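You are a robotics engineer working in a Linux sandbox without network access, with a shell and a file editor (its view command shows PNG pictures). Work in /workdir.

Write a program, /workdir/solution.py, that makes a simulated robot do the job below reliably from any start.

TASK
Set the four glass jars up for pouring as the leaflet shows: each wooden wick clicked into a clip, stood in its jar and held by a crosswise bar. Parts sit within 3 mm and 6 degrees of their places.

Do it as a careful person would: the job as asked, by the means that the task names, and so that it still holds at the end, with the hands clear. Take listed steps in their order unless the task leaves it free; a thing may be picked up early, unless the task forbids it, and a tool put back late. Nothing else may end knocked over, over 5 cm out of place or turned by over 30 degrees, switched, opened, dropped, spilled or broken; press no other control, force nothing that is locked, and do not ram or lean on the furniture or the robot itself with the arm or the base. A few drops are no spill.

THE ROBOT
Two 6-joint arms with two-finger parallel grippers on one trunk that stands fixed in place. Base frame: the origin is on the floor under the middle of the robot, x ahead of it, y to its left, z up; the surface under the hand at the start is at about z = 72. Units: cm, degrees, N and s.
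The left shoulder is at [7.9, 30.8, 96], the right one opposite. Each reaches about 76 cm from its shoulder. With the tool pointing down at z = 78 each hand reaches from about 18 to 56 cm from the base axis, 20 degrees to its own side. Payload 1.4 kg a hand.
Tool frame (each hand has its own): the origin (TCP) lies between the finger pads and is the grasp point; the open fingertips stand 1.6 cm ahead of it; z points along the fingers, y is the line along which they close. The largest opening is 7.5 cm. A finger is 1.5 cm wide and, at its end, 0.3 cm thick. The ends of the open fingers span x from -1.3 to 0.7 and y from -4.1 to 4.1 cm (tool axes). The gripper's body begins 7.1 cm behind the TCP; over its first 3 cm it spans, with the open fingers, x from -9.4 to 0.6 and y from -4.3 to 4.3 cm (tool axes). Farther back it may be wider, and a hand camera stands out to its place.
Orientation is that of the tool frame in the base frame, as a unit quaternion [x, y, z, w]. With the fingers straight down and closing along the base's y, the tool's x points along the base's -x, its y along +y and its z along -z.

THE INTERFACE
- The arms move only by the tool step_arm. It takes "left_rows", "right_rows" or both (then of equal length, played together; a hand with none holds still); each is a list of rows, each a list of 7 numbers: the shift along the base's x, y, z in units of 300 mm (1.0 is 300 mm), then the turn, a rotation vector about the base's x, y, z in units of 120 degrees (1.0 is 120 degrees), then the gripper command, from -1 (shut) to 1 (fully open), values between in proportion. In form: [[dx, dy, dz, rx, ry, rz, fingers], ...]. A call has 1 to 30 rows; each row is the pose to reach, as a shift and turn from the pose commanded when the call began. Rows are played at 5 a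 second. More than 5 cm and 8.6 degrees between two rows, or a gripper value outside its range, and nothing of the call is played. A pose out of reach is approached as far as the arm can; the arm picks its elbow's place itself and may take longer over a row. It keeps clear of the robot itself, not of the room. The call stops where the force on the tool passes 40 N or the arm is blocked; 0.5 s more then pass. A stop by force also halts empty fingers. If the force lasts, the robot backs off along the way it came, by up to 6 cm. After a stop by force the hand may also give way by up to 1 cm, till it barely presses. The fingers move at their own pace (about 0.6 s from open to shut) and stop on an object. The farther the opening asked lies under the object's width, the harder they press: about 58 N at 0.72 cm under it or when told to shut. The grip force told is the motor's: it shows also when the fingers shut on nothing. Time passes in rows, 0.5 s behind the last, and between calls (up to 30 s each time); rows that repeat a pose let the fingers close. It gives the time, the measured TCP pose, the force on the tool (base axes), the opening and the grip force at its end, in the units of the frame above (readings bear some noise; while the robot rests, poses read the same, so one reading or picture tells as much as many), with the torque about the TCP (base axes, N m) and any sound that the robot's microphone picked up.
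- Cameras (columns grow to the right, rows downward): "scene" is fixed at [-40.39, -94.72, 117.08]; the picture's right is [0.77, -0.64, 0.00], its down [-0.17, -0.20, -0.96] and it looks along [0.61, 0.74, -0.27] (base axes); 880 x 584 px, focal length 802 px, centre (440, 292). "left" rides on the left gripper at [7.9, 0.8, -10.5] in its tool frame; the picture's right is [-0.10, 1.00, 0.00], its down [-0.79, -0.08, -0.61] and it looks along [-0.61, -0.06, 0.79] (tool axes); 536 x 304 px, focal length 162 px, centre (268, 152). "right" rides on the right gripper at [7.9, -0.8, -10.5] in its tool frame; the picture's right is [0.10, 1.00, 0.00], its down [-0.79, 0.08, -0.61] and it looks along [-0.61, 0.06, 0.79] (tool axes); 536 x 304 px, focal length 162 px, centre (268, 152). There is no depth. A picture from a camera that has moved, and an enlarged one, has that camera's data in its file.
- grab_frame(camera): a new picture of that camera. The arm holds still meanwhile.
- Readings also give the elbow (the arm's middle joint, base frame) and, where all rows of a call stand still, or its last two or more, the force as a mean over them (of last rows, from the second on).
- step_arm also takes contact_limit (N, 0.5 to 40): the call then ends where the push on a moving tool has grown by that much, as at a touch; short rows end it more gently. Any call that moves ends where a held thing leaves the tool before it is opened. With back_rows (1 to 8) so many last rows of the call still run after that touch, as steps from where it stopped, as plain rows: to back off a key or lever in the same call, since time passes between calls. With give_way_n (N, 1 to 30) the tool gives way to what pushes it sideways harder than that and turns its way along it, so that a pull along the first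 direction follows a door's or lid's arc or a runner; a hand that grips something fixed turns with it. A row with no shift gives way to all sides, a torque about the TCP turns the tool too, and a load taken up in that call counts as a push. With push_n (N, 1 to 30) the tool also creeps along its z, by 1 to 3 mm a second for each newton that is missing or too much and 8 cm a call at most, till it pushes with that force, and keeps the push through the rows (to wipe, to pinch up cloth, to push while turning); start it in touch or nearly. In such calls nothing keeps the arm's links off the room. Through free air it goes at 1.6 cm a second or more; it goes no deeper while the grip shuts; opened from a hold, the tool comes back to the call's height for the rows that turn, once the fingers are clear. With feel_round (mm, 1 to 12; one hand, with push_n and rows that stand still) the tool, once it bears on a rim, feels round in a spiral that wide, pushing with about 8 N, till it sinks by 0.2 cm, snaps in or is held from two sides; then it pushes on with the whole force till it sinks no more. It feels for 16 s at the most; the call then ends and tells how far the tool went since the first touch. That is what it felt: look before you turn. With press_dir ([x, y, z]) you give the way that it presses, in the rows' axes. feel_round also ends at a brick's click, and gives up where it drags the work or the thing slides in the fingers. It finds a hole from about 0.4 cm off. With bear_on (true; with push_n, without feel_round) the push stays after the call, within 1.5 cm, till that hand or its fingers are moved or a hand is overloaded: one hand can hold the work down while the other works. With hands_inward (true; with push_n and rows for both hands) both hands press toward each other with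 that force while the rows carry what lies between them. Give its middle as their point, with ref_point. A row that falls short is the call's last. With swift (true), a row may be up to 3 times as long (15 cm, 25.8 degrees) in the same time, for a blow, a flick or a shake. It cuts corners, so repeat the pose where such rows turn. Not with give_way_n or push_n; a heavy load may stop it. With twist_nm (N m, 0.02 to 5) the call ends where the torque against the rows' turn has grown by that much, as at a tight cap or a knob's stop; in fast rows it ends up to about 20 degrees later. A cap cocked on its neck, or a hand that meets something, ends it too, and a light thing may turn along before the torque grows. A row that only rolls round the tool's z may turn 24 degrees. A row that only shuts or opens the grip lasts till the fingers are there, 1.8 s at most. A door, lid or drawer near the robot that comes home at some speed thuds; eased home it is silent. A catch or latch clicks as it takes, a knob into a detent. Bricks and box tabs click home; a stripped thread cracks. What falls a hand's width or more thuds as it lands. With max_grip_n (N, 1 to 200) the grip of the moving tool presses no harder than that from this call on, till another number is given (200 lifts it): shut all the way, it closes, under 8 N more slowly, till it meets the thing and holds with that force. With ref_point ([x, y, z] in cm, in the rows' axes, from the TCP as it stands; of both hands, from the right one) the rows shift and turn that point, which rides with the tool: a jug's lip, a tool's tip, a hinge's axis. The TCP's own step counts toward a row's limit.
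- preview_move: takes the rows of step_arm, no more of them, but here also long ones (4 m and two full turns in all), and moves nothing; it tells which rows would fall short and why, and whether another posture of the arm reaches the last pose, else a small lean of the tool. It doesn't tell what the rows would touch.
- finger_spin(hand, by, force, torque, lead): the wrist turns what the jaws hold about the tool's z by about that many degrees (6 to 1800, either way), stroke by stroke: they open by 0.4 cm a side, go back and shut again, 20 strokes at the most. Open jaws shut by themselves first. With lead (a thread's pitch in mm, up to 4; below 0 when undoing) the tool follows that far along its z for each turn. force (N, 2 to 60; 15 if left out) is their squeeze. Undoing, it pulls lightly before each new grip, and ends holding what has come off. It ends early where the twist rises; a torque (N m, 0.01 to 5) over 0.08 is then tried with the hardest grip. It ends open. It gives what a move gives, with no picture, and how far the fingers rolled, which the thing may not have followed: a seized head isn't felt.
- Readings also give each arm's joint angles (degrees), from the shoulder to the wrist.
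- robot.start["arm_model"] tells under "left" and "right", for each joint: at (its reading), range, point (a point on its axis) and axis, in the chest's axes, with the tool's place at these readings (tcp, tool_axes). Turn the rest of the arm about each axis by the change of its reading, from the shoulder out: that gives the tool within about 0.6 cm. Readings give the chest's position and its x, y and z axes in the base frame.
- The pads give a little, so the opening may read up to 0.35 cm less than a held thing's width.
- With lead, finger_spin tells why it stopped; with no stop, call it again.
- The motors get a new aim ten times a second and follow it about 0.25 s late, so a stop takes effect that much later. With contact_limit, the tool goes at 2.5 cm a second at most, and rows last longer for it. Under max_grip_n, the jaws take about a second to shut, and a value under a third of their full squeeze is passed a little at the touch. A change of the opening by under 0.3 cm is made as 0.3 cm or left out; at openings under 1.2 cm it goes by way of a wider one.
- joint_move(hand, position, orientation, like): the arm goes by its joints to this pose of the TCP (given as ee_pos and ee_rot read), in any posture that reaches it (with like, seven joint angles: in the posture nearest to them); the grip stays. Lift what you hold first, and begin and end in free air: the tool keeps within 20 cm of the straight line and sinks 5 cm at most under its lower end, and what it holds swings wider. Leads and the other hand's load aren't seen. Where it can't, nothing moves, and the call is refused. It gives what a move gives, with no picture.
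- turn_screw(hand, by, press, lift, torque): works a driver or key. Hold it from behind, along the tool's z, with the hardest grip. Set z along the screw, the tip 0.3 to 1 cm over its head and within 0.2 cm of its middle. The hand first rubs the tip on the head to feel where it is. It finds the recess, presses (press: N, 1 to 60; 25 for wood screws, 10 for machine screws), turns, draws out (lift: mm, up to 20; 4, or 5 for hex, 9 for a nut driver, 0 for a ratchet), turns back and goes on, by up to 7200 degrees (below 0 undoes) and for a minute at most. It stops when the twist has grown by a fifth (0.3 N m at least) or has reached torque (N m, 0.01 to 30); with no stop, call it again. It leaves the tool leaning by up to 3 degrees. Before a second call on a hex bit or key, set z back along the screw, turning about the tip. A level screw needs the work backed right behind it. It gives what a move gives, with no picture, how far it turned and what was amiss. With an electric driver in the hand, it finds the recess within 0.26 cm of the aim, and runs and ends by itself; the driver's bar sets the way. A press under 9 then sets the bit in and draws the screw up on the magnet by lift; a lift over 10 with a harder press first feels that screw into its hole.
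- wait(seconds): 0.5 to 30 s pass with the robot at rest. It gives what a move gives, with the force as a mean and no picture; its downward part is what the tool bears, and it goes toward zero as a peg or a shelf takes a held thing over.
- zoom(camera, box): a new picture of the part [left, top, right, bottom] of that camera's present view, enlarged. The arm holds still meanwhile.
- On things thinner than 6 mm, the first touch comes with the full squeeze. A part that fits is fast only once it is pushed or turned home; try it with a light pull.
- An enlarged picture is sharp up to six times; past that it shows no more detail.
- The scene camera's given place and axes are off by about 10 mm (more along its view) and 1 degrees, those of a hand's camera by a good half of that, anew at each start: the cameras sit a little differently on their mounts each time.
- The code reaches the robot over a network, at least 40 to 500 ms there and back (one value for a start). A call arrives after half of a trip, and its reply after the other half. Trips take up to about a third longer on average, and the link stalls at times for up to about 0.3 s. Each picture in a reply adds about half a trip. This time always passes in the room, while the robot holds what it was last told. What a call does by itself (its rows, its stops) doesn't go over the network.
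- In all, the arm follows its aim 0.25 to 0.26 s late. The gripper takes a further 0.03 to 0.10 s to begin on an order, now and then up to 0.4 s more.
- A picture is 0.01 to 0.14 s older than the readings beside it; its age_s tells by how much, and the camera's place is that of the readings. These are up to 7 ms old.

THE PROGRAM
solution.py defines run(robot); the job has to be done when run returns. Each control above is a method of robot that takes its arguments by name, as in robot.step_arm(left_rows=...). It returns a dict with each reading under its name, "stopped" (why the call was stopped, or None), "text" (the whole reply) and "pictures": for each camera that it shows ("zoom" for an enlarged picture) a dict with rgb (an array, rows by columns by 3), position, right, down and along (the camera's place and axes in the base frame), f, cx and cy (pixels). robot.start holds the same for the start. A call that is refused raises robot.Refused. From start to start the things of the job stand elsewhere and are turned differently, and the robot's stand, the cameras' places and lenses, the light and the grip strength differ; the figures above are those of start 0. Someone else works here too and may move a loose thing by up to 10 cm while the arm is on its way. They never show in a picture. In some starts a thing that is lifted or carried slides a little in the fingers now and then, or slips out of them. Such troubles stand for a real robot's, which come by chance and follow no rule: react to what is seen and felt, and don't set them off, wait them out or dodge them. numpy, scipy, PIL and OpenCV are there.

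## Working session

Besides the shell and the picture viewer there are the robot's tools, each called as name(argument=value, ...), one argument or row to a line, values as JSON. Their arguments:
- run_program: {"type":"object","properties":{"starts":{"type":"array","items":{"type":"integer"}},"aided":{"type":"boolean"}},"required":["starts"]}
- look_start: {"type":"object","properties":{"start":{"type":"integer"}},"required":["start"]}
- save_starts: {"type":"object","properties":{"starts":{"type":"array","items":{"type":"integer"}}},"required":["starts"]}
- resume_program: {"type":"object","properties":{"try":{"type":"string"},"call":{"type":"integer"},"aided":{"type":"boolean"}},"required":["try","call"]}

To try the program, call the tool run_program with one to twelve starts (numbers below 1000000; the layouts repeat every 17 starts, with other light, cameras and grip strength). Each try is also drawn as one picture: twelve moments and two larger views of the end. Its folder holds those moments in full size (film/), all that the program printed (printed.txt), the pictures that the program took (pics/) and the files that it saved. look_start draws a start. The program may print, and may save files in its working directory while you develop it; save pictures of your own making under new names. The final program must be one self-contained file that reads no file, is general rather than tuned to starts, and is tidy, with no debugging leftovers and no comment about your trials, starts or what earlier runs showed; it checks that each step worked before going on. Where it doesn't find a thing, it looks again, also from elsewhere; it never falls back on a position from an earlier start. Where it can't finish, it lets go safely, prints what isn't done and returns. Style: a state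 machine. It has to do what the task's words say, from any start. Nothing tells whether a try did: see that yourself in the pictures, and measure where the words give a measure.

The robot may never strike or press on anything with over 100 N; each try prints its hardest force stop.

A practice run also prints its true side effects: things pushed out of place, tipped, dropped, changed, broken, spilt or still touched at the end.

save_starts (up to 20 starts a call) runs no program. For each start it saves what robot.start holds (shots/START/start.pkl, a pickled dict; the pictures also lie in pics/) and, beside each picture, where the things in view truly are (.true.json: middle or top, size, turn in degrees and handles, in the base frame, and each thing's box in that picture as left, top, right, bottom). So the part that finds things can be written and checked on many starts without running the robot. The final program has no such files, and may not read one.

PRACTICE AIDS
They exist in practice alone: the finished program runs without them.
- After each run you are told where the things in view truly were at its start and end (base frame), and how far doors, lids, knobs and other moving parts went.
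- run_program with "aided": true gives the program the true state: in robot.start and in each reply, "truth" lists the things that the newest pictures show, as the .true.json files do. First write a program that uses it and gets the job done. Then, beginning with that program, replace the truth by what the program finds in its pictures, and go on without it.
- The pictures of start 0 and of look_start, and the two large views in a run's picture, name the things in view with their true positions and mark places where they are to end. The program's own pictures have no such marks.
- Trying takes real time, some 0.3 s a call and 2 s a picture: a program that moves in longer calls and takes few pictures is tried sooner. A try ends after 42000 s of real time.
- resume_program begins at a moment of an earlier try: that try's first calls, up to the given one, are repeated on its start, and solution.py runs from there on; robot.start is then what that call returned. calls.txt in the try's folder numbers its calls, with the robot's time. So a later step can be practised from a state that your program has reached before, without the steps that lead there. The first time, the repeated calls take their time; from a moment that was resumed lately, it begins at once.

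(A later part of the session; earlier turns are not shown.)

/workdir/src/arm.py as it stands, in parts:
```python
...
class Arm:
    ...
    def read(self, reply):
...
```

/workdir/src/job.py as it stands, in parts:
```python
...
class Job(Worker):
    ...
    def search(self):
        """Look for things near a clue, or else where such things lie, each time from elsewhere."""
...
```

```bash
cd /workdir && cat > an_bar.py <<'EOF'
import glob,re,numpy as np,pickle
np.set_printoptions(precision=2,suppress=True,linewidth=200)
def arrs(l): return [np.array([float(x) for x in a.split()]) for a in re.findall(r'\[([^\[\]c]*)\]',l)]
rows=[]
for d in sorted(glob.glob('runs/03[4-9]_*')+glob.glob('runs/04*')):
    try: L=open(d+'/dbg.txt').read().split('\n')
    except: continue
    cur=None; flat=None; pocket=None; last={}
    for l in L:
        if 'flatten' in l: a=arrs(l); flat=(a[0][:3],a[1][:3],[float(x) for x in l.split('flatten')[1].split()[:2]])
        if 'find clipped' in l: at=arrs(l)[-1][:3]
        m=re.search(r'RESULT clipped wick (\d)',l)
        if m:
            off=arrs(l)[0]; fl=off+(flat[1]-at) if flat is not None and np.linalg.norm(flat[1]-at)<1 else off
            fr=off+(flat[0]-at) if flat is not None and np.linalg.norm(flat[1]-at)<1 else off
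            if cur is not None and cur['phase']=='pre': cur.update(pre=fl,prefree=fr,used=off,p=int(m[1]))
            elif cur is not None and cur['phase']=='post' and 'pre' in cur and cur['st']:
                cur.update(post=fl,postfree=fr,postused=off,ok='True' in l); rows.append(cur); cur=None
        if '== install' in l: cur=dict(run=d[5:],phase='pre',st=[],at=l.split(']')[0],ent=[])
        if cur and 'travel' in l and 'q [' in l: cur['hand']=l.split()[3]; cur['q']=arrs(l)[-1] if cur['phase']=='pre' else cur.get('q')
        if cur and 'load bar' in l: cur['phase']='go'
        if cur and cur['phase']=='go' and '] steer' in l: cur['st'].append(arrs(l)[0]); cur['lastanchor']=None
        if cur and cur['phase']=='go' and '  miss' in l and cur['st']: cur.setdefault('desc',len(cur['st'])); cur.setdefault('miss',arrs(l))
        if cur and cur['phase']=='go' and 'seated' in l: cur['ent'].append(arrs(l)[0])
        if cur and '== inspect' in l: cur['phase']='post'
pickle.dump(rows,open('/tmp/bar.pkl','wb'))
print(len(rows))
rows=[r for r in rows if 'desc' in r and r['desc']<len(r['st'])]
E=np.array([r['st'][r['desc']] for r in rows]); D=np.array([r['post'][:2]-r['pre'][:2] for r in rows]); P=np.array([r['pre'][:2] for r in rows])
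B=np.array([r['st'][r['desc']-1] for r in rows])
print('after descent mean',E.mean(0),'sd',E.std(0),'before',B.mean(0),B.std(0))
print('disp mean',D.mean(0),'sd',D.std(0),'pre',P.mean(0),P.std(0))
for h in ('left','right'):
    k=np.array([r['hand']==h for r in rows]); print(h,k.sum(),E[k].mean(0),E[k].std(0),D[k].mean(0),D[k].std(0))
for ax in (0,1):
    rel=E[:,ax]-P[:,ax]
    for lo,hi in zip([-9,-.4,-.3,-.2,-.1,0,.1,.2,.3],[-.4,-.3,-.2,-.1,0,.1,.2,.3,9]):
        k=(rel>=lo)&(rel<hi)
        if k.sum(): print('xy'[ax],lo,hi,k.sum(),D[k,ax].mean().round(2),D[k,ax].std().round(2))
for r,e,dd in zip(rows,E,D):
    if not r['ok']: print(r['run'],r['at'],r['hand'],r['p'],'pre',r['pre'][:2],r['used'],'steers',*r['st'],'| d',r['desc'],'post',r['post'][:2],r['postused'])
EOF
python an_bar.py
```

```text
278
after descent mean [-0.07  0.02] sd [0.1  0.11] before [-0.01  0.  ] [0.06 0.07]
disp mean [-0.04  0.  ] sd [0.09 0.06] pre [0.05 0.  ] [0.05 0.05]
left 208 [-0.09  0.04] [0.08 0.09] [-0.04  0.01] [0.09 0.05]
right 70 [-0.01 -0.05] [0.12 0.12] [-0.05 -0.02] [0.09 0.08]
x -9 -0.4 3 -0.14 0.18
x -0.4 -0.3 9 -0.12 0.13
x -0.3 -0.2 51 -0.1 0.11
x -0.2 -0.1 85 -0.04 0.08
x -0.1 0 102 -0.02 0.06
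x 0 0.1 24 -0.01 0.08
x 0.1 0.2 2 0.03 0.02
x 0.2 0.3 1 0.12 0.0
x 0.3 9 1 -0.04 0.0
y -0.4 -0.3 2 -0.12 0.03
y -0.3 -0.2 9 -0.05 0.13
y -0.2 -0.1 26 -0.04 0.07
y -0.1 0 69 -0.01 0.03
y 0 0.1 114 0.01 0.04
y 0.1 0.2 48 0.04 0.05
y 0.2 0.3 9 0.09 0.06
y 0.3 9 1 0.1 0.0
034_start52 [266 c534 left 0 pre [0.11 0.06] [-0.12  0.16  0.35] steers [ 0.22 -0.31] [-0.02 -0.13] [-0.07  0.1 ] [0.01 0.1 ] [0.   0.09] | d 2 post [0.08 0.13] [-0.17  0.25  0.39]
034_start61 [329 c676 right 2 pre [0.07 0.  ] [0.07 0.   0.  ] steers [-0.01 -0.08] [-0.01 -0.23] [ 0.06 -0.13] [-0.1  -0.02] [0.11 0.18] [-0.06 -0.  ] | d 1 post [0.07 0.  ] [0.07 0.   0.  ]
034_start61 [350 c727 right 3 pre [ 0.12 -0.04] [ 0.12 -0.04  0.  ] steers [-0.31  0.15] [0.06 0.01] [-0.09 -0.15] [-0.04 -0.08] [ 0.05 -0.01] | d 2 post [ 0.12 -0.04] [ 0.12 -0.04  0.  ]
034_start62 [314 c633 right 3 pre [0.05 0.06] [0.05 0.06 0.  ] steers [-0.07  0.02] [-0.08 -0.06] [0.16 0.17] [0.03 0.04] | d 1 post [0.25 0.19] [0.25 0.19 0.  ]
036_start75 [283 c561 left 0 pre [0.04 0.05] [-0.12  0.12  0.27] steers [0.2  0.07] [-0.01  0.08] [-0.22  0.08] [0.07 0.03] | d 2 post [-0.29  0.07] [-0.5   0.17  0.37]
036_start75 [337 c674 left 0 pre [0.02 0.03] [0.02 0.03 0.  ] steers [0.08 0.13] [ 0.05 -0.09] [-0.14  0.06] [0.11 0.02] | d 2 post [-0.17  0.15] [-0.17  0.15  0.  ]
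036_start76 [277 c575 left 0 pre [0.04 0.02] [0.04 0.02 0.  ] steers [-0.05 -0.13] [-0.04 -0.03] [-0.24  0.11] [0.02 0.07] | d 2 post [-0.25  0.05] [-0.25  0.05  0.  ]
036_start78 [302 c599 left 1 pre [0.07 0.05] [0.07 0.05 0.  ] steers [ 0.12 -0.26] [ 0.03 -0.  ] [0.   0.16] [0.04 0.13] | d 2 post [-0.14  0.19] [-0.14  0.19  0.  ]
036_start78 [370 c741 right 2 pre [0.13 0.  ] [ 0.13 -0.    0.  ] steers [ 0.02 -0.02] [ 0.01 -0.13] [-0.01 -0.03] | d 1 post [-0.1  -0.22] [-0.1  -0.22 -0.  ]
036_start80 [263 c511 left 1 pre [0.13 0.02] [0.13 0.02 0.  ] steers [-0.09 -0.06] [-0.13 -0.  ] [ 0.05 -0.  ] | d 1 post [-0.18 -0.  ] [-0.23  0.01  0.06]
037_start81 [317 c644 left 1 pre [0.07 0.03] [0.07 0.03 0.  ] steers [ 0.04 -0.07] [-0.17  0.12] [0.1  0.01] | d 1 post [ 0.07 -0.02] [ 0.07 -0.02  0.  ]
037_start81 [385 c780 right 2 pre [-0.1   0.02] [-0.1   0.02  0.  ] steers [-0.38  0.01] [ 0.11 -0.09] [-0.37 -0.31] [-0.13 -0.07] [-0.04  0.02] | d 2 post [-0.33 -0.07] [-0.33 -0.07  0.  ]
037_start84 [347 c722 right 3 pre [-0.07 -0.03] [-0.07 -0.03  0.  ] steers [-0.07 -0.15] [0.1  0.03] [-0.04 -0.15] [-0.07  0.1 ] | d 2 post [-0.15 -0.06] [-0.22 -0.09  0.09]
037_start87 [314 c640 right 2 pre [0.1  0.01] [0.1  0.01 0.  ] steers [-0.09 -0.13] [ 0.   -0.06] [ 0.15 -0.02] [-0.03 -0.1 ] | d 2 post [-0.08 -0.09] [-0.08 -0.09  0.  ]
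037_start98 [359 c753 left 2 pre [0.07 0.14] [0.07 0.14 0.  ] steers [-0.07 -0.29] [-0.05  0.02] [0.06 0.2 ] [0.08 0.16] [0.06 0.05] | d 2 post [0.05 0.06] [0.05 0.06 0.  ]
038_start97 [289 c616 left 1 pre [ 0.04 -0.03] [ 0.04 -0.03  0.  ] steers [-0.24 -0.03] [ 0.01 -0.05] [-0.14 -0.04] [ 0.04 -0.04] | d 2 post [-0.14 -0.  ] [-0.27  0.01  0.07]
039_start103 [340 c711 right 3 pre [ 0.1  -0.09] [ 0.1  -0.09  0.  ] steers [-0.02  0.28] [ 0.1 -0.1] [ 0.03 -0.41] [ 0.09 -0.11] [0.   0.02] | d 2 post [ 0.04 -0.25] [ 0.04 -0.25  0.  ]
040_start109 [309 c633 left 2 pre [ 0.09 -0.03] [ 0.09 -0.03  0.  ] steers [0.01 0.26] [0.06 0.03] [-0.16  0.26] [0.01 0.02] | d 2 post [-0.23  0.08] [-0.23  0.08  0.  ]
040_start110 [273 c527 left 0 pre [0.14 0.07] [-0.01  0.12  0.25] steers [-0.03 -0.09] [-0.3  -0.02] [ 0.04 -0.05] | d 1 post [-0.25  0.04] [-0.43  0.11  0.37]
040_start113 [315 c633 right 3 pre [0.13 0.06] [0.13 0.06 0.  ] steers [-0.11 -0.07] [ 0.03 -0.21] [ 0.13 -0.09] [-0.11  0.03] | d 1 post [-0.14 -0.21] [-0.14 -0.21  0.  ]
040_start114 [305 c636 left 1 pre [ 0.05 -0.03] [-0.04 -0.03  0.18] steers [-0.05  0.02] [-0.1  -0.08] [-0.02 -0.08] | d 1 post [-0.2  -0.03] [-0.33 -0.03  0.22]
040_start114 [403 c812 left 2 pre [ 0.1  -0.02] [ 0.   -0.03  0.19] steers [-0.04 -0.03] [-0.18 -0.03] [-0.04  0.01] | d 1 post [-0.15 -0.04] [-0.44  0.    0.24]
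040_start114 [453 c914 left 2 pre [ 0.06 -0.04] [ 0.06 -0.04  0.  ] steers [-0.15 -0.01] [-0.06 -0.03] [-0.16 -0.03] [ 0.02 -0.06] | d 2 post [-0.12 -0.02] [-0.3 -0.   0.1]
040_start115 [278 c576 left 0 pre [ 0.12 -0.01] [ 0.12 -0.01  0.  ] steers [-0.09 -0.18] [-0.06 -0.03] [-0.1   0.03] | d 2 post [ 0.1  -0.04] [ 0.1  -0.04  0.  ]
040_start115 [308 c639 left 1 pre [0.09 0.03] [0.09 0.03 0.  ] steers [-0.06  0.15] [0.06 0.06] [-0.03  0.26] [0.04 0.09] | d 2 post [-0.11  0.21] [-0.11  0.21  0.  ]
040_start116 [294 c602 left 1 pre [0.03 0.07] [0.03 0.07 0.  ] steers [-0.4   0.08] [ 0.06 -0.1 ] [-0.    0.01] | d 2 post [0.02 0.03] [0.02 0.03 0.  ]
```

```bash
cd /workdir && cat >> an_bar.py <<'EOF'
print('---')
n=np.array([len(r['st'])-r['desc']-1 for r in rows]); ok=np.array([r['ok'] for r in rows])
for k in range(4):
    m=n==k
    if m.sum(): print(k,m.sum(),'disp',D[m].mean(0),D[m].std(0),'fail',(~ok[m]).sum(),'E',E[m].mean(0),E[m].std(0))
M=np.array([r['miss'][0] for r in rows]); MC=np.array([r['miss'][2] for r in rows])
for h in ('left','right'):
    k=np.array([r['hand']==h for r in rows]); print(h,'joint miss',M[k].mean(0),M[k].std(0),'cm',MC[k].mean(0),MC[k].std(0),'rest',(E[k]-MC[k,:2]).mean(0),(E[k]-MC[k,:2]).std(0))
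S=np.array([r['ent'][-1] for r in rows]); print('seated',S.mean(0),S.std(0))
EOF
python an_bar.py | sed -n '/---/,$p'; sed -n '981,1003p' runs/040_start114/dbg.txt | cut -c1-200;  sed -n '1268,1290p' runs/040_start114/dbg.txt | cut -c1-200
```

```text
---
0 121 disp [-0.01 -0.  ] [0.04 0.04] fail 2 E [-0.03  0.  ] [0.05 0.05]
1 130 disp [-0.07  0.01] [0.11 0.07] fail 16 E [-0.1   0.04] [0.11 0.12]
2 22 disp [-0.06 -0.  ] [0.12 0.09] fail 7 E [-0.09 -0.01] [0.13 0.19]
3 4 disp [0.02 0.07] [0.09 0.06] fail 0 E [-0.02 -0.02] [0.1  0.16]
left joint miss [-0.01 -0.05  0.01 -0.09  0.   -0.01] [0.09 0.17 0.26 0.24 0.14 0.15] cm [0.04 0.   0.04] [0.08 0.08 0.09] rest [-0.13  0.04] [0.06 0.08]
right joint miss [ 0.01 -0.24 -0.03 -0.16 -0.01  0.  ] [0.07 0.3  0.46 0.3  0.16 0.13] cm [0.1  0.1  0.23] [0.13 0.11 0.28] rest [-0.11 -0.14] [0.08 0.06]
seated [-0.01  0.    0.39  0.02  0.08 -0.  ] [0.07 0.07 0.14 0.23 0.42 0.18]
[307 c639] travel left [ 41.57  30.66  86.64  -2.85 -10.79 -15.54] height 89.64 q [ -0.  19. 109.  39.  87. -16.]
[307 c640]   miss [-0.04  0.47 -0.34  0.58 -0.31 -0.14] [-1.  1.  1. -1. -1. -1.] [-0.12 -0.05 -0.14] [1.6 0.4 0.1]
[308 c641] anchor left jig 0.65 310 [-0.06 -0.06  0.   -0.02 -0.18  0.18] fix [0.48 0.45 0.05 2.62 0.59 0.68]
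[309 c642] load bar 0.69 106 [-0.13  0.09  0.16  0.29  0.71 -0.13] in hand [ 0.23  0.03  0.23  0.12 -0.01  0.33] width 2.11
[309 c643]   miss [ 0.07  0.2  -0.2   0.01 -0.09 -0.06] [-1.  1.  1. -1.  0.  0.] [ 0.08 -0.07 -0.03] [ 2.2 -0.3 -1.1]
[310 c644] anchor left jig 0.64 314 [-0.03  0.    0.06  0.4   0.03  0.12] fix [0.42 0.39 0.05 2.42 0.6  0.86]
[310 c644] steer 0.05 [-0.05  0.02]
[310 c645]   miss [ 0.09 -0.1  -0.03 -0.15 -0.01  0.09] [-1.  1.  1. -1. -1. -1.] [ 0.11 -0.06  0.07] [ 1.1 -0.4 -1.2]
[311 c646] anchor left jig 0.62 307 [-0.05 -0.02 -0.03  0.01 -0.03 -0.11] fix [0.39 0.39 0.11 2.45 1.02 0.89]
[311 c646] steer 0.13 [-0.1  -0.08]
[311 c647]   trim [-0.1  -0.08] [-0.13 -0.22] [-0.05 -0.01 -0.   -0.2   0.01 -0.02] -1.17
[312 c648] anchor left jig 0.62 308 [-0.02 -0.03 -0.01  0.    0.03 -0.03] fix [0.34 0.37 0.08 2.43 1.01 0.78]
[312 c648] steer 0.08 [-0.02 -0.08]
[312 c649] entered [ 0.04 -0.1   0.52  0.06 -0.15 -0.13]
[313 c650] anchor left jig 0.62 307 [ 0.03  0.04  0.09 -0.06 -0.12  0.04] fix [0.32 0.34 0.07 2.46 1.01 0.75]
[313 c650] seated [ 0.07 -0.07  0.61 -0.   -0.27 -0.09] [-1.3 -0.5  2.1]
[313 c653]   miss [ 0.02 -0.53  0.48 -0.26  0.01  0.01] [ 0. -1. -1.  1.  0.  0.] [-0.09 -0.01  0.11] [ 0.3  0.6 -0.1]
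[313 c653] == inspect 983.6
[313 c653] travel left [ 40.17  25.1   88.4   -3.13 -12.06 -15.67] height 88.4 q [  9.  15. 110.  41.  88.  -8.]
[313 c654]   miss [ 0.23  0.23  0.2  -0.51 -0.19 -0.41] [ 1. -1.  1. -1.  1.  1.] [ 0.05 -0.17 -0.2 ] [ 0.5 -1.7  0.3]
[314 c655] anchor left jig 0.65 302 [ 0.04  0.11 -0.11 -0.48 -0.   -0.24] fix [0.35 0.38 0.16 2.34 0.96 0.81]
[314 c656]   flatten 0.53 0.48 [ 41.37  30.58  73.77   0.07   0.6  -15.93] [ 41.5   30.58  73.55  -0.08   0.64 -16.43]
[315 c656] find clipped wick 0.53 152 [-0.29  0.    0.03 -0.18 -0.25  0.69] at [ 41.37  30.58  73.77   0.07   0.6  -15.93]
[405 c815] travel left [ 39.47  22.69  86.69  -2.86 -11.91 -16.15] height 89.69 q [ 14.  16. 112.  37.  90.  -3.]
[405 c816]   miss [-0.08  0.29  0.21 -0.01 -0.01  0.14] [-1.  1.  1. -1. -1. -1.] [-0.16  0.08 -0.25] [ 0.9  0.1 -0.2]
[406 c817] anchor left jig 0.62 297 [ 0.02 -0.08 -0.   -0.12  0.45 -0.09] fix [0.47 0.8  0.06 2.35 0.43 0.93]
[407 c818] load bar 0.69 109 [-0.01  0.02 -0.01  0.05 -0.36 -0.18] in hand [ 0.23  0.02 -0.01  0.36 -0.   -0.19] width 2.11
[407 c819]   miss [ 0.03  0.03 -0.12 -0.08 -0.14  0.04] [ 0.  1.  1. -1.  1.  0.] [ 0.08 -0.09  0.04] [ 2.1 -1.  -0.6]
[408 c820] anchor left jig 0.63 291 [-0.02  0.01  0.    0.09 -0.15 -0.  ] fix [0.49 0.72 0.05 2.75 0.2  0.89]
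[408 c820] steer 0.05 [-0.04 -0.03]
[408 c821]   miss [-0.1  -0.36  0.39 -0.52 -0.01  0.03] [-1.  1.  1. -1.  0.  0.] [0.06 0.04 0.07] [-1.4 -0.3 -1. ]
[409 c822] anchor left jig 0.61 282 [-0.1  -0.1  -0.01  0.   -0.37 -0.12] fix [0.47 0.73 0.05 2.63 0.32 0.86]
[409 c822] steer 0.18 [-0.18 -0.03]
[409 c823]   trim [-0.18 -0.03] [-0.12 -0.37] [-0.03  0.02 -0.08 -0.18  0.01  0.03] -1.01
[410 c824] anchor left jig 0.61 285 [ 0.01  0.05 -0.02  0.    0.14  0.04] fix [0.36 0.63 0.04 2.27 0.38 0.73]
[410 c824] steer 0.04 [-0.04  0.01]
[410 c825] entered [-0.07 -0.03  0.34 -0.   -0.31  0.01]
[411 c826] anchor left jig 0.61 281 [ 0.03  0.04  0.09 -0.06 -0.05  0.09] fix [0.37 0.68 0.02 2.4  0.36 0.77]
[411 c826] seated [-0.04  0.01  0.43 -0.06 -0.36  0.1 ] [-4.1  1.5  1.9]
[411 c829]   miss [-0.04 -0.15 -0.01  0.07  0.01 -0.08] [ 0. -1. -1.  1.  0.  0.] [0.01 0.03 0.08] [-0.7  0.1 -0.3]
[411 c829] == inspect 1310.5
[411 c829] travel left [ 37.97  17.39  88.45  -2.96 -12.06 -15.91] height 88.45 q [ 23.  15. 109.  41.  92.   6.]
[411 c830]   miss [-0.04 -0.18  0.28  0.13 -0.35 -0.45] [ 1.  1. -1.  1.  1.  1.] [-0.2   0.03 -0.03] [-2.8  1.4 -1.7]
[412 c831] anchor left jig 0.64 260 [-0.02 -0.02 -0.08  0.02 -0.23 -0.18] fix [0.4  0.73 0.11 2.34 0.33 0.87]
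[412 c832]   flatten 0.56 0.43 [ 39.03  22.72  73.79   0.21   1.3  -15.73] [ 39.32  22.68  73.55  -0.18   0.4  -16.42]
[413 c832] find clipped wick 0.56 138 [-0.44  0.04  0.05  0.15  0.64  1.16] at [ 39.03  22.72  73.79   0.21   1.3  -15.73]
```

```bash
cd /workdir && ls && wc -l src/*.py && cat src/job.py
```

```text
__pycache__
an_anchor.py
an_bar.py
an_bar2.py
an_cal.py
an_click.py
an_ident.py
an_ident2.py
an_kin.py
an_kin2.py
an_kin3.py
an_land.py
an_move.py
an_slide.py
an_tip.py
build.sh
dev.py
dm.py
dz.py
e1.py
ed.py
f_fing.py
f_fing2.py
f_fing3.py
f_jar.py
f_jig.py
f_jig2.py
f_parts.py
f_rack.py
jar2.py
jar3.py
jar4.py
jar_test.py
lay.py
lie_test.py
mont.py
old
ov.py
path_test.py
pics
plan_test.py
res.py
runs
scan_test.py
sheet.py
shots
slit2.py
slit_test.py
solution.py
src
st.py
start0
t1.py
t2.py
t_edge.py
t_load.py
t_sp.py
t_stalk.py
tip_test.py
v
   221 src/arm.py
    30 src/dbg.py
   148 src/geo.py
   116 src/hand.py
   607 src/job.py
   299 src/models.py
   297 src/scene.py
   231 src/shape.py
   262 src/sight.py
    38 src/t_body.py
    17 src/t_hyst.py
    32 src/t_ident.py
    18 src/t_j4.py
    22 src/t_kin.py
    19 src/t_lie.py
    50 src/t_move.py
    39 src/t_pics.py
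    29 src/t_pics2.py
    18 src/t_ring.py
    20 src/t_snap.py
    26 src/t_survey.py
     5 src/t_tie.py
    68 src/t_wick.py
    54 src/view.py
  2666 total


class Worker:
    """The moves and looks of which the steps are made, by the hand and for the thing that are now at work."""

    def __init__(self, robot):
        self.left, self.right = self.hands = Hand(robot, "left"), Hand(robot, "right")
        self.scene = Scene()
        self.sight, self.planner = Sight(self.scene), Planner(self.scene, self.hands)
        self.hand, self.thing, self.grasp = self.left, None, None
        self.origin = None  # the pose of the tool at which its load can be put back
        self.clue = None    # a point near which something has gone missing
        self.drift = None   # how far the wick strays sideways on its way into a clip

    def park(self, hand):
        side = np.sign(hand.shoulder[1])
        place = pose(tool_axes(30 * side), (27, 42 * side, TABLE + 26))
        if apart(hand.place, place) > 5:
            self.cross(hand, place, None)

    def travel(self, goal, opening=None):
        """Go to a pose once the other hand is out of the way."""
        self.park(self.right if self.hand is self.left else self.left)
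        self.cross(self.hand, goal, opening)

    def cross(self, hand, goal, opening):
        """Go to a pose over whatever stands between, with room for the arm to sag on its way."""
        start, points = hand.place, hand_points(max(hand.width, opening or 0))
        if hand.load:
            points = np.vstack([points, apply(hand.held, hull_points(hand.load.kind))])
        for height in min(start[2, 3], goal[2, 3]) + np.arange(0, 24, 1.5):
            ways = [hand.reachable(raised(end, max(height - end[2, 3], 0))) for end in (start, goal)]
            step = gap(*ways)
            shares = np.linspace(0, 1, 4 + int(apart(*ways) / 1.5 + np.linalg.norm(step[3:]) / 0.15))[1:-1]
            cloud = np.vstack([apply(moved(ways[0], step * share), points) for share in shares])
            if self.scene.clearance(np.vstack([cloud, cloud - 1.4 * Z])) > 1 and cloud[:, 2].min() > TABLE + 3:
                break
        note('travel', hand.side, pz(goal @ pose(DOWN)), 'height', height, 'q', np.degrees(hand.solve(goal)[0]).round())  #D
        goals = [way for way, end in zip(ways, (start, goal)) if way[2, 3] > end[2, 3] + 0.3]
        hand.go(*goals, goal, speed=14 if hand.load else 24, opening=opening)

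    def overlook(self, centre, distance=34.0, hands=None):
        """Bring a camera over a point: that of the hand with a load, or else the handiest."""
        options = []
        for hand in [self.hand] if self.hand.load else hands or self.hands:
            for yaw in (0, hand.bearing(pose(None, centre))):
                for lean in (0, 10, 20, 30):
                    axes = tool_axes(yaw, lean)
                    place = pose(axes, centre - axes @ (distance * unit((-0.25, 0, 1)) + hand.mount[:3, 3]))
                    options.append((hand.strain(place) + lean / 15 + abs(yaw) / 60, hand, place))
        cost, hand, place = min(options, key=lambda option: option[0])
        if math.isinf(cost):
            raise Trouble("no hand can look there")
        self.hand = hand
        self.travel(place, None if hand.load else Arm.FULL)

    def anchor(self, base, half=0.0):
        if not self.sight.anchor(self.hand, base, half):
            raise Astray(base)

    def see(self, thing, half=0.4):
        if not self.sight.find(self.hand, thing, half):
            self.scene.things.remove(thing)
            self.scene.voids.append(thing.middle)
            self.lose(thing)
            raise Trouble(f"a {thing.kind.name} is not where it was")

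    def lose(self, thing):
        thing.pocket, thing.done, self.clue = None, False, np.r_[thing.middle[:2], TABLE]
        self.scene.lost.append(thing)

    def see_load(self):
        if not (self.hand.gripping and self.sight.see_load(self.hand)):
            raise Trouble(f"the {self.thing.kind.name} is not seen in the hand")

    def foot(self):
        return self.hand.held[:3, 3]

    def steer(self, point, target, within, measure, landing=False, rounds=4):
        """Look and trim in turn, till a point of the tool is over the target."""
        for attempt in range(rounds + 1):
            measure()
            error = np.linalg.norm(self.hand.miss(point(), target(), landing))
            note('steer', error, self.hand.miss(point(), target(), landing))  #D
            if error < (within * (1 + 0.2 * attempt) if attempt < rounds else 2 * within + 0.25):
                return
            if attempt < rounds:
                self.hand.trim(point(), target(), 0.8 * within, landing)
        raise Trouble(f"the {self.hand.side} hand does not come to its place")

    def settle(self, seat, within, measure):
        """Land the load on its seat, and again till it stands close enough. False if it does not go down."""
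        hand, drift = self.hand, np.zeros(3)
        for attempt in range(5):
            self.steer(self.foot, lambda: seat[:3, 3] - drift, 0.7 * within, measure, True, 2)
            expected = hand.miss(self.foot(), seat[:3, 3], True)
            hand.land(self.foot(), seat[2, 3])
            measure()
            self.see_load()
            note('landed', deg(gap(seat, hand.carried)), hand.force)  #D
            if hand.carried[2, 3] > seat[2, 3] + 0.5:
                return False
            if attempt:
                drift[:2] = 0.7 * (gap(seat, hand.carried)[:2] - expected)
            hand.ground(seat[2, 3])
            note('grounded', gap(seat, hand.carried)[:2])  #D
            if apart(seat, hand.carried) < within * (1 + 0.15 * attempt) or attempt == 4:
                return True
            hand.go(hand.bringing(raised(seat, 0.45)), speed=3, free=False)

    def plug(self, seat, measure):
        """Lower the jar into its pocket, which guides it once its base is in. False if it does not go down."""
        hand = self.hand
        self.steer(self.foot, lambda: apply(seat, (JAR.entry - 0.1) * Z), 0.07, measure, True)
        hand.land(self.foot(), seat[2, 3] + JAR.entry - 0.4, 1.0)
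        note('entered', deg(gap(seat, hand.carried)))  #D
        hand.go(hand.bringing(raised(seat, -0.22)), speed=2.5, free=False)
        measure()
        self.see_load()
        note('seated', deg(gap(seat, hand.carried)), hand.force)  #D
        return hand.carried[2, 3] < seat[2, 3] + 0.4

    def cap(self, seat, measure):
        """Lower the bar till its feet are past the rim, from where it slides home. False if it does not go down."""
        hand = self.hand
        self.steer(self.foot, lambda: apply(seat, 0.4 * Z), 0.12, measure, True)
        for force in (0.2, 1.0, 2.0):
            hand.land(self.foot(), seat[2, 3] + 0.4, force)
            note('entered', deg(gap(seat, hand.carried)))  #D
            measure()
            note('seated', deg(gap(seat, hand.carried)), hand.force)  #D
            if hand.carried[2, 3] < seat[2, 3] + Bar.SLAB - 0.05:
                return True
        return False

    def take(self):
        """Shut the fingers on the thing, which then lies square between them."""
        hand, thing = self.hand, self.thing
        note('grasp error', deg(gap(thing.place @ self.grasp.tool, hand.place)))  #D
        hand.grasp, hand.held = self.grasp, inverse(hand.place) @ thing.place
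        hand.grip(0, 6, max_grip_n=thing.kind.force)
        if not hand.gripping:
            raise Trouble(f"the fingers did not shut on the {thing.kind.name}")
        hand.held, hand.load, thing.pocket, self.origin = hand.squared(), thing, None, hand.place
        self.scene.things.remove(thing)

    def let_go(self):
        hand, thing, grasp = self.hand, self.thing, self.hand.grasp
        hand.relax()
        hand.grip(min(grasp.opening, max(grasp.width + 1.2, 2.4)), 5)
        thing.place, hand.load = hand.carried, None
        self.scene.things.append(thing)
        if grasp.makeshift:
            hand.go(hand.place @ shift(0, 0, -3), speed=5, free=False)
        hand.go(raised(hand.place, thing.kind.hover), speed=7)

    def over_clip(self, clip, height):
        """The pose of the tool that holds the wick upright over a clip's plate."""
        return self.hand.bringing(raised(upright(*clip.place[:3, 3], heading(clip.place)), Clip.BASE + height))

    def thread(self, clip, attempt):
        """Lower the wick into a clip's slit. True if it rests there close enough to the middle."""
        hand = self.hand

        def offset():
            return apply(inverse(clip.place), hand.carried[:3, 3])

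        def along_slit():
            across, aim = clip.place[:2, 1], apply(clip.place, 0.35 * Z)
            return aim + np.r_[across * (across @ hand.miss(self.foot(), aim, True)), 0]

        self.steer(self.foot, lambda: clip.place[:3, 3], 0.12, lambda: self.see(clip))
        hand.go(pose(None, -self.drift) @ self.over_clip(clip, 0.85), speed=3, free=False)
        self.see(clip, 1.0)
        note('funnel', offset())  #D
        if abs(offset()[1]) > 0.2:
            self.drift += 0.6 * offset()[1] * clip.place[:3, 1]
            return False
        self.steer(self.foot, along_slit, 0.09, lambda: self.see(clip, 1.0), True, 1)
        hand.land(self.foot(), clip.place[2, 3] + Clip.REST)
        self.see(clip, 1.0)
        note('slit', offset())  #D
        if offset()[2] > 0.6:
            return False
        hand.ground(clip.place[2, 3] + Clip.REST)
        along = self.sight.wick_in(clip)
        note('slit grounded', offset(), 'seen', along)  #D
        if along is not None:
            hand.correct(clip.place[:3, 0] * (along - offset()[0]))
        within = 0.02 * attempt - 0.05 if along is None else 0.01 * attempt + 0.075
        return abs(offset()[0]) < within and abs(offset()[1]) < 0.15

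    def press(self):
        """Push the held wick down ever harder, till it snaps or the wrist gives way."""
        hand, q = self.hand, self.hand.q
        for force in (8, 12, 16, 20, 24, 28):
            hand.bear(q, self.foot(), [force - 2, force, force])
            if "snap" in hand.heard or np.abs(hand.q - q)[3:].max() > math.radians(2):
                break
        note('pressed', force, hand.heard, hand.force, np.degrees(hand.q - q))  #D
        hand.bear(q, self.foot(), [0.6 * force, 0.3 * force, 0])
        hand.relax()

    def recast(self, kind):
        """The held wick has gained a clip, or has left it behind."""
        hand, scene, foot = self.hand, self.scene, self.hand.carried
        if kind is WICK:
            scene.enter(CLIP, upright(*foot[:2, 3], scene.floor(CLIP, foot[:3, 3]), heading(foot)))
        else:
            scene.things = [thing for thing in scene.things if thing.kind is not CLIP or apart(thing.place, foot) > 1.2]
        self.thing.kind, self.thing.tried = kind, []
        grasp = min(kind.grasps, key=lambda grasp: np.linalg.norm(gap(grasp.tool, hand.grasp.tool)))
        hand.grasp, hand.held = grasp, hand.held @ shift(0, 0, Clip.BASE if kind is WICK else -Clip.BASE)

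    def check(self, thing):
        """See whether a thing at a pocket stands as it should, and note that."""
        seat = self.scene.seat(thing.kind, thing.pocket)
        seen = self.sight.find(self.hand, thing, 0.6, 0.38)
        askew = 0 if thing.kind is JAR else wrap(heading(thing.place) - heading(seat), 180)
        level = abs(thing.place[2, 3] - seat[2, 3]) < 0.45 and tilt(thing.place) < 4
        thing.done = seen and level and apart(seat, thing.place) < 0.22 and abs(askew) < 4
        note('RESULT', thing.kind.name, thing.pocket, gap(seat, thing.place)[:3], tilt(thing.place), askew, thing.done)  #D
        return thing.done

    def amiss(self, things, place):
        """Those things at a pocket that fail the check from two points beside a pose, where a wick's face shows."""
        along = self.scene.jig.place[:3, 0]
        along = along * np.sign(along @ (self.hand.shoulder - place[:3, 3]))
        for distance in (5.5, 8):
            if things:
                self.travel(pose(None, distance * along + 1.5 * Z) @ place)
                self.anchor(self.scene.jig, 2.5)
                things = [thing for thing in things if not self.check(thing)]
        if things and not self.check(self.scene.at_pocket(JAR, things[0].pocket)):
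            for thing in self.scene.inserts(things[0].pocket):
                thing.done = False
        return things


class Job(Worker):
    """The state machine. Each state is a method that gives the next state."""
    STEPS = [(JAR, pocket) for pocket in (3, 2, 1, 0)]
    STEPS += [(kind, pocket) for kind in (STALK, BAR) for pocket in range(4)]
    PATIENCE = 16   # so many rounds are given to one step

    def __init__(self, robot):
        super().__init__(robot)
        self.troubles = Trouble, robot.Refused, np.linalg.LinAlgError
        self.kind, self.pocket = self.STEPS[0]
        self.target, self.trouble, self.reviewed = None, None, False
        self.rounds, self.searches = Counter(), Counter()
        self.posts = {}     # for each pocket, the hand that last worked there and its pose over the jig

    def run(self):
        state = self.explore
        while state:
            note('==', state.__name__, DBG.clock)  #D
            try:
                state = state()
            except self.troubles as trouble:
                note('TROUBLE', str(trouble))  #D
                print(trouble)
                self.trouble, state = trouble, self.recover

    @property
    def step(self):
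        return self.kind, self.pocket

    def explore(self):
        """Calibrate the cameras; find the jig with the left one and the mat with the right one."""
        scene, places = self.scene, []
        for hand, y, kind, guess in ((self.left, 30, JIG, upright(45, 18, TABLE, -90)),
                                     (self.right, -17, KIT, upright(50, -15, TABLE, 0))):
            calibrated, place = False, None
            for ahead, aside in ((0, 0), (5, -7), (-4, 6), (7, 5), (-4, -8)):
                hand.go(pose(tool_axes(), (33 + ahead, y + aside, TABLE + 28)), speed=24, opening=Arm.FULL)
< truncated lines 364-385 >
... the easiest thing for it."""
        scene = self.scene
        hopeless = [pocket for (_, pocket), rounds in self.rounds.items() if rounds > self.PATIENCE]
        todo = [step for step in self.STEPS if not scene.seated(*step) and step[1] not in hopeless]
        if not todo:
            return self.finish if self.reviewed else self.review
        self.kind, self.pocket = todo[0]
        self.rounds[self.step] += 1
        if self.kind is JAR and not self.searches[self.step]:
            return self.search
        wrong = [thing for thing in scene.things if thing.pocket == self.pocket and not thing.done]
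        wanted = [scene.loose(self.kind)]
        if self.kind is STALK and scene.loose(WICK):
            wanted += [scene.loose(WICK), scene.loose(CLIP)]
        for things in [[max(wrong, key=lambda thing: thing.kind.seat)]] if wrong else wanted:
            cost, hand, self.thing, self.grasp = self.planner.fetching(things, self.pocket)
            if hand:
                self.hand = hand
                note('chosen', self.pocket, hand.side, self.thing.kind.name, cost, pz(self.thing.place), 'lean', tilt(self.grasp.tool @ pose(DOWN)))  #D
                return self.pull if scene.racked(self.thing) else self.fetch
        return self.search

    def search(self):
        """Look for things near a clue, or else where such things lie, each time from elsewhere."""
        scene, count = self.scene, self.searches[self.step]
        self.searches[self.step] += 1
        mat, jig = apply(scene.kit.place, Kit.MIDDLE), scene.jig.place[:3, 3] - 4 * X
        tray = apply(scene.jig.place, (-8, 0, 0)) + 22 * Y
        centres = [tray, tray, jig] if self.kind is JAR else [mat, (mat + jig) / 2, jig]
        centre = centres[count % 3] if self.clue is None else self.clue
        centre, self.clue = centre + turn(Z, 140 * count) @ X * min(count, 4), None
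        self.overlook(centre, 36 - 3 * (count % 4))
        self.anchor(scene.bases(centre)[0], 3)
        loads = [self.hand.load.kind] if self.hand.load else []
        for kind in (JAR,) if self.kind is JAR else (STALK, WICK, BAR):
            self.sight.visit_homes(self.hand, centre, kind)
        held = {STALK, WICK, CLIP} if STALK in loads else {STALK, WICK} if WICK in loads else set(loads)
        missing = [kind for kind in (STALK, BAR, CLIP) if scene.missing(kind) > (kind in held)]
        self.sight.scan(self.hand, centre, [JAR] if self.kind is JAR else missing or [BAR, CLIP])
        return self.resume

    def resume(self):
        if self.clue is not None:
            return self.search
        return self.deliver if self.hand.load else self.choose

    def fetch(self):
        """Take a thing that stands free."""
        hand, thing, kind, scene = self.hand, self.thing, self.thing.kind, self.scene
        planned = thing.place
        self.travel(thing.hover(self.grasp), self.grasp.opening)
        on_tray = kind is JAR and scene.toward_tray(thing.middle) > 0 and scene.beside_jig(thing.middle) > 3
        if not on_tray:
            self.sight.orient(hand, thing.middle, 2.5)
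        self.see(thing, 2.5)
        if on_tray and tilt(thing.place) < 5:
            thing.place = hand.level(thing.place, TABLE + TRAY)
            scene.stands.append(thing.place)
        if np.linalg.norm(gap(planned, thing.place) / np.repeat([2.2, 0.35], 3)) > 1:
            self.clue = np.r_[thing.middle[:2], TABLE]
            return self.resume
        if np.linalg.norm(gap(hand.place, thing.hover(self.grasp)) / np.repeat([0.4, 0.04], 3)) > 1:
            hand.go(thing.hover(self.grasp), speed=10)
            self.see(thing, 0.8)
        goal = thing.place @ self.grasp.tool
        hand.go(goal)
        if hand.place[2, 3] > goal[2, 3] + 0.35:
            hand.land(np.zeros(3), goal[2, 3], 0)
        self.steer(lambda: Z / 2, lambda: apply(thing.place @ self.grasp.tool, Z / 2), 0.15 if kind is STALK else 0.2,
                   lambda: self.see(thing))
        self.take()
        hand.go(raised(hand.place, kind.lift), speed=5)
        return self.deliver

    def pull(self):
        """Draw a wick out of the rack, square to its slot."""
        hand, wick, kit = self.hand, self.thing, self.scene.kit
        goal, point = wick.place @ self.grasp.tool, apply(inverse(self.grasp.tool), 2 * Z)
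        self.travel(raised(goal, WICK.hover), self.grasp.opening)
        self.anchor(kit, 2.5)
        hand.go(raised(goal, WICK.hover - 0.6), speed=8)
        self.anchor(kit)
        hand.go(goal)
        self.anchor(kit)
        if np.linalg.norm(gap(hand.place, goal)[3:]) > math.radians(1.0):
            hand.go(goal)
        self.steer(lambda: point, lambda: apply(wick.place, 2 * Z), 0.1, lambda: self.anchor(kit))
        self.take()
        gripped = hand.q
        hand.go(raised(hand.place, 4.5), speed=4, free=False)
        if not self.sight.anchor(hand, kit) or hand.carried[2, 3] < wick.place[2, 3] + 2.8:
            hand.follow(np.linspace(hand.q, gripped, 9)[1:], free=False)
            hand.grip(self.grasp.opening)
            hand.load = None
            self.scene.things.append(wick)
            raise Trouble("the wick did not come out of the rack")
        self.origin = shift(-3.5, 0, 0) @ self.origin
        return self.deliver

    def deliver(self):
        """See what is held and send it on: a wick to a clip, the rest to the pocket or to a spot for the other hand."""
        hand, thing, planner = self.hand, self.thing, self.planner
        if thing.kind in (WICK, STALK):
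            self.sight.see_load(hand)
            kind = STALK if self.sight.clip_on(hand) > (0.42 if thing.kind is STALK else 0.6) else WICK
            if kind is not thing.kind:
                self.recast(kind)
        self.see_load()
        patient = self.rounds[self.step] <= self.PATIENCE
        if thing.kind is WICK:
            return self.click if patient else self.put_back
        if thing.kind is JAR and np.linalg.norm(gap(hand.grasp.tool, hand.hold.tool) / np.repeat([1.8, 0.3], 3)) > 1:
            return self.put_back
        direct, self.target = math.inf, None
        ready = thing.kind is self.kind and (thing.kind is not BAR or self.scene.seated(STALK, self.pocket))
        if patient and ready and len(thing.tried) % 3 < 2:
            direct, self.target = planner.seating(hand, thing, hand.hold, self.pocket)
        note('seating', direct)  #D
        if direct < Planner.RELAY + 0.5:
            return self.install
        relay, spot = planner.relaying(hand, thing, hand.hold, self.pocket)
        note('relaying', relay)  #D
        if direct < relay + Planner.RELAY:
            return self.install
        if spot is None:
            thing.tried.append(self.grasp)
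            return self.put_back
        self.target = spot
        return self.set_down

    def click(self):
        """Push the wick into a clip till it snaps."""
        hand, scene = self.hand, self.scene
        cost, place, clip = self.planner.clicking(hand, self.thing, hand.hold, scene.ready_clips() or scene.loose(CLIP))
        if math.isinf(cost):
            self.rounds[self.step] += 1
            return self.search
        clip.place = place
        self.origin = self.over_clip(clip, 0)
        self.travel(self.over_clip(clip, 3.4))
        self.sight.orient(hand, clip.middle, 2.5)
        self.see(clip, 2.5)
        if tilt(clip.place) > 10:
            raise Trouble("the clip does not lie flat")
        self.sight.see_tip(hand)
        self.see_load()
        hand.heard, self.drift, presses = "", np.zeros(3), 0
        for attempt in range(7):
            hand.go(self.over_clip(clip, 1.9), speed=5)
            if "snap" in hand.heard or presses == 2:
                break
            if self.thread(clip, attempt):
                presses += 1
                self.press()
        if "snap" not in hand.heard:
            clip.tried.append(hand.grasp)
            raise Trouble("the wick did not click")
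        self.recast(STALK)
        hand.go(self.over_clip(clip, 3), speed=5)
        return self.deliver

    def over_target(self, height):
        """The pose of the tool that holds the load so high over where it is to go."""
        return self.hand.bringing(raised(self.target, height))

    def set_down(self):
        """Stand the load on a free spot, by touch if no bearing can be taken there. A spot that fails is shunned."""
        hand, thing, grasp, scene, point = self.hand, self.thing, self.hand.grasp, self.scene, self.target[:3, 3]
        scene.blocked.append(self.target)
        self.travel(self.over_target(thing.kind.lift))
        sure = self.sight.orient(hand, point, 2.5)
        if not sure:
            self.travel(self.over_target(12))
            self.sight.orient(hand, point, 2.5)
            self.travel(self.over_target(thing.kind.lift))
        self.see_load()
        hand.go(self.over_target(0.5 if sure else 0.9))
        if grasp.makeshift or not sure:
            hand.land(self.foot(), point[2] - 0.3)
        elif not self.settle(self.target, 0.7, lambda: self.sight.orient(hand, point)):
            raise Trouble(f"the {thing.kind.name} does not come down on the table")
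        self.let_go()
        if grasp.makeshift:
            thing.place = thing.place @ inverse(grasp.release) @ grasp.rest
        else:
            self.see(thing, 1.2)
        scene.blocked.pop()
        thing.tried = []
        return self.choose

    def install(self):
        """Put the load in its place at the pocket."""
        hand, thing, kind, jig, seat = self.hand, self.thing, self.thing.kind, self.scene.jig, self.target
        over, stalk = self.over_target, self.scene.at_pocket(STALK, self.pocket)

        def measure():
            self.anchor(jig)

        if kind is BAR and self.amiss([stalk], over(kind.approach)):
            raise Trouble("the wick does not stand ready for its bar")
        self.travel(over(kind.approach))
        self.anchor(jig, 2.5)
        self.see_load()
        hand.go(over(kind.entry + 0.6))
        if kind is JAR:
            down = self.plug(seat, measure)
        elif kind is STALK:
            self.steer(self.foot, lambda: seat[:3, 3], 0.4, measure)
            hand.go(over(0.6))
            down = self.settle(seat, 0.11, measure)
        else:
            self.steer(self.foot, lambda: apply(stalk.place, Stalk.HEIGHT * Z), 0.13, measure)
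            hand.go(over(0.7), speed=3, free=False)
            down = self.cap(seat, measure)
        if not down:
            raise Trouble(f"the {kind.name} does not go down to its place")
        thing.pocket = self.pocket
        self.let_go()
        return self.inspect

    def inspect(self):
        """See that the thing sits at its place, and that a bar holds its wick."""
        hand, thing, scene = self.hand, self.thing, self.scene
        if thing.kind is JAR:
            self.anchor(scene.jig)
            amiss = not self.check(thing)
        else:
            self.posts[self.pocket] = hand, inverse(scene.jig.place) @ hand.place
            amiss = self.amiss(scene.inserts(self.pocket), hand.place)
        if amiss:
            thing.done = False
            raise Trouble(f"the {thing.kind.name} does not sit right")
        return self.choose

    def review(self):
        """Look the whole work over once more; what is amiss is done again."""
        scene = self.scene
        self.reviewed = True
        for pocket, (self.hand, post) in sorted(self.posts.items()):
            if scene.seated(BAR, pocket) and self.amiss(scene.inserts(pocket), scene.jig.place @ post):
                scene.at_pocket(BAR, pocket).done = self.reviewed = False
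        return self.choose

    def recover(self):
        """After trouble: see what the hand still holds, and get it clear."""
        hand, trouble = self.hand, self.trouble
        self.rounds[self.step] += 1
        if self.rounds[self.step] > self.PATIENCE + 8 or self.scene.jig is None:
            return self.finish
        if self.thing:
            self.thing.tried.append(self.grasp)
        hand.relax()
        if hand.load and not isinstance(trouble, Slip):
            hand.go(raised(hand.place, np.clip(TABLE + 13 - hand.carried[2, 3], 0.5, 4)), speed=4, free=False)
            seen = hand.gripping and self.sight.see_load(hand)
            if seen and self.rounds[self.step] <= self.PATIENCE + 4:
                return self.relocate if isinstance(trouble, Astray) else self.resume
            if seen or hand.gripping and hand.grasp.width > 0.6:
                return self.put_back
        if hand.load:
            hand.load.place = hand.carried
            self.lose(hand.load)
            hand.load = None
        hand.grip(min(max(hand.opening, hand.width + 1.2, 2.4), Arm.FULL))
        hand.go(raised(hand.place, max(TABLE + 15 - hand.place[2, 3], 1)), speed=7)
        return self.relocate if isinstance(trouble, Astray) else self.resume

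    def relocate(self):
        """Look for the jig or the mat from farther off; it may have been moved."""
        base, count = self.trouble.base, self.rounds[self.step]
        centre = apply(base.place, Kit.MIDDLE if base.kind is KIT else (0, 0, 0))
        self.overlook(centre + turn(Z, 140 * count) @ X * 4)
        self.hand.offset = np.zeros(3)
        if not self.sight.anchor(self.hand, base, 3):
            place = self.sight.discover(self.hand, base.kind, base.place, (12, 12))
            if place is None:
                raise Astray(base)
            self.scene.move_base(base, place)
        return self.resume

    def put_back(self):
        """Lower the load where it came from, however it now sits in the fingers, and let go."""
        hand, kind = self.hand, self.thing.kind
        corners = apply(self.origin @ hand.held, kind.shape.corners)
        floor = max(self.scene.floor(kind, corners.mean(0)), TABLE + TRAY * (kind is JAR))
        goal = raised(self.origin, floor - corners[:, 2].min())
        self.travel(raised(goal, kind.lift))
        hand.go(raised(goal, 0.4), speed=4, free=False)
        hand.land(np.zeros(3), goal[2, 3] - 0.2)
        self.let_go()
        self.thing.pocket = self.scene.pocket_at(self.thing.middle)
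        return self.choose

    def finish(self):
        """Set down what is still held, get the hands clear and tell what is not done."""
        if self.hand.load:
            with suppress(*self.troubles):
                self.origin = self.hand.place
                self.put_back()
        for hand in self.hands if self.scene.jig else ():
            with suppress(*self.troubles):
                self.park(hand)
        undone = [f"{kind.name} at pocket {pocket + 1}"
                  for kind, pocket in self.STEPS if not self.scene.seated(kind, pocket)]
        print("not done: " + ", ".join(undone) if undone else "all four jars are set up")


def run(robot):
    robot = Spy(robot)  #D
    Job(robot).run()
```

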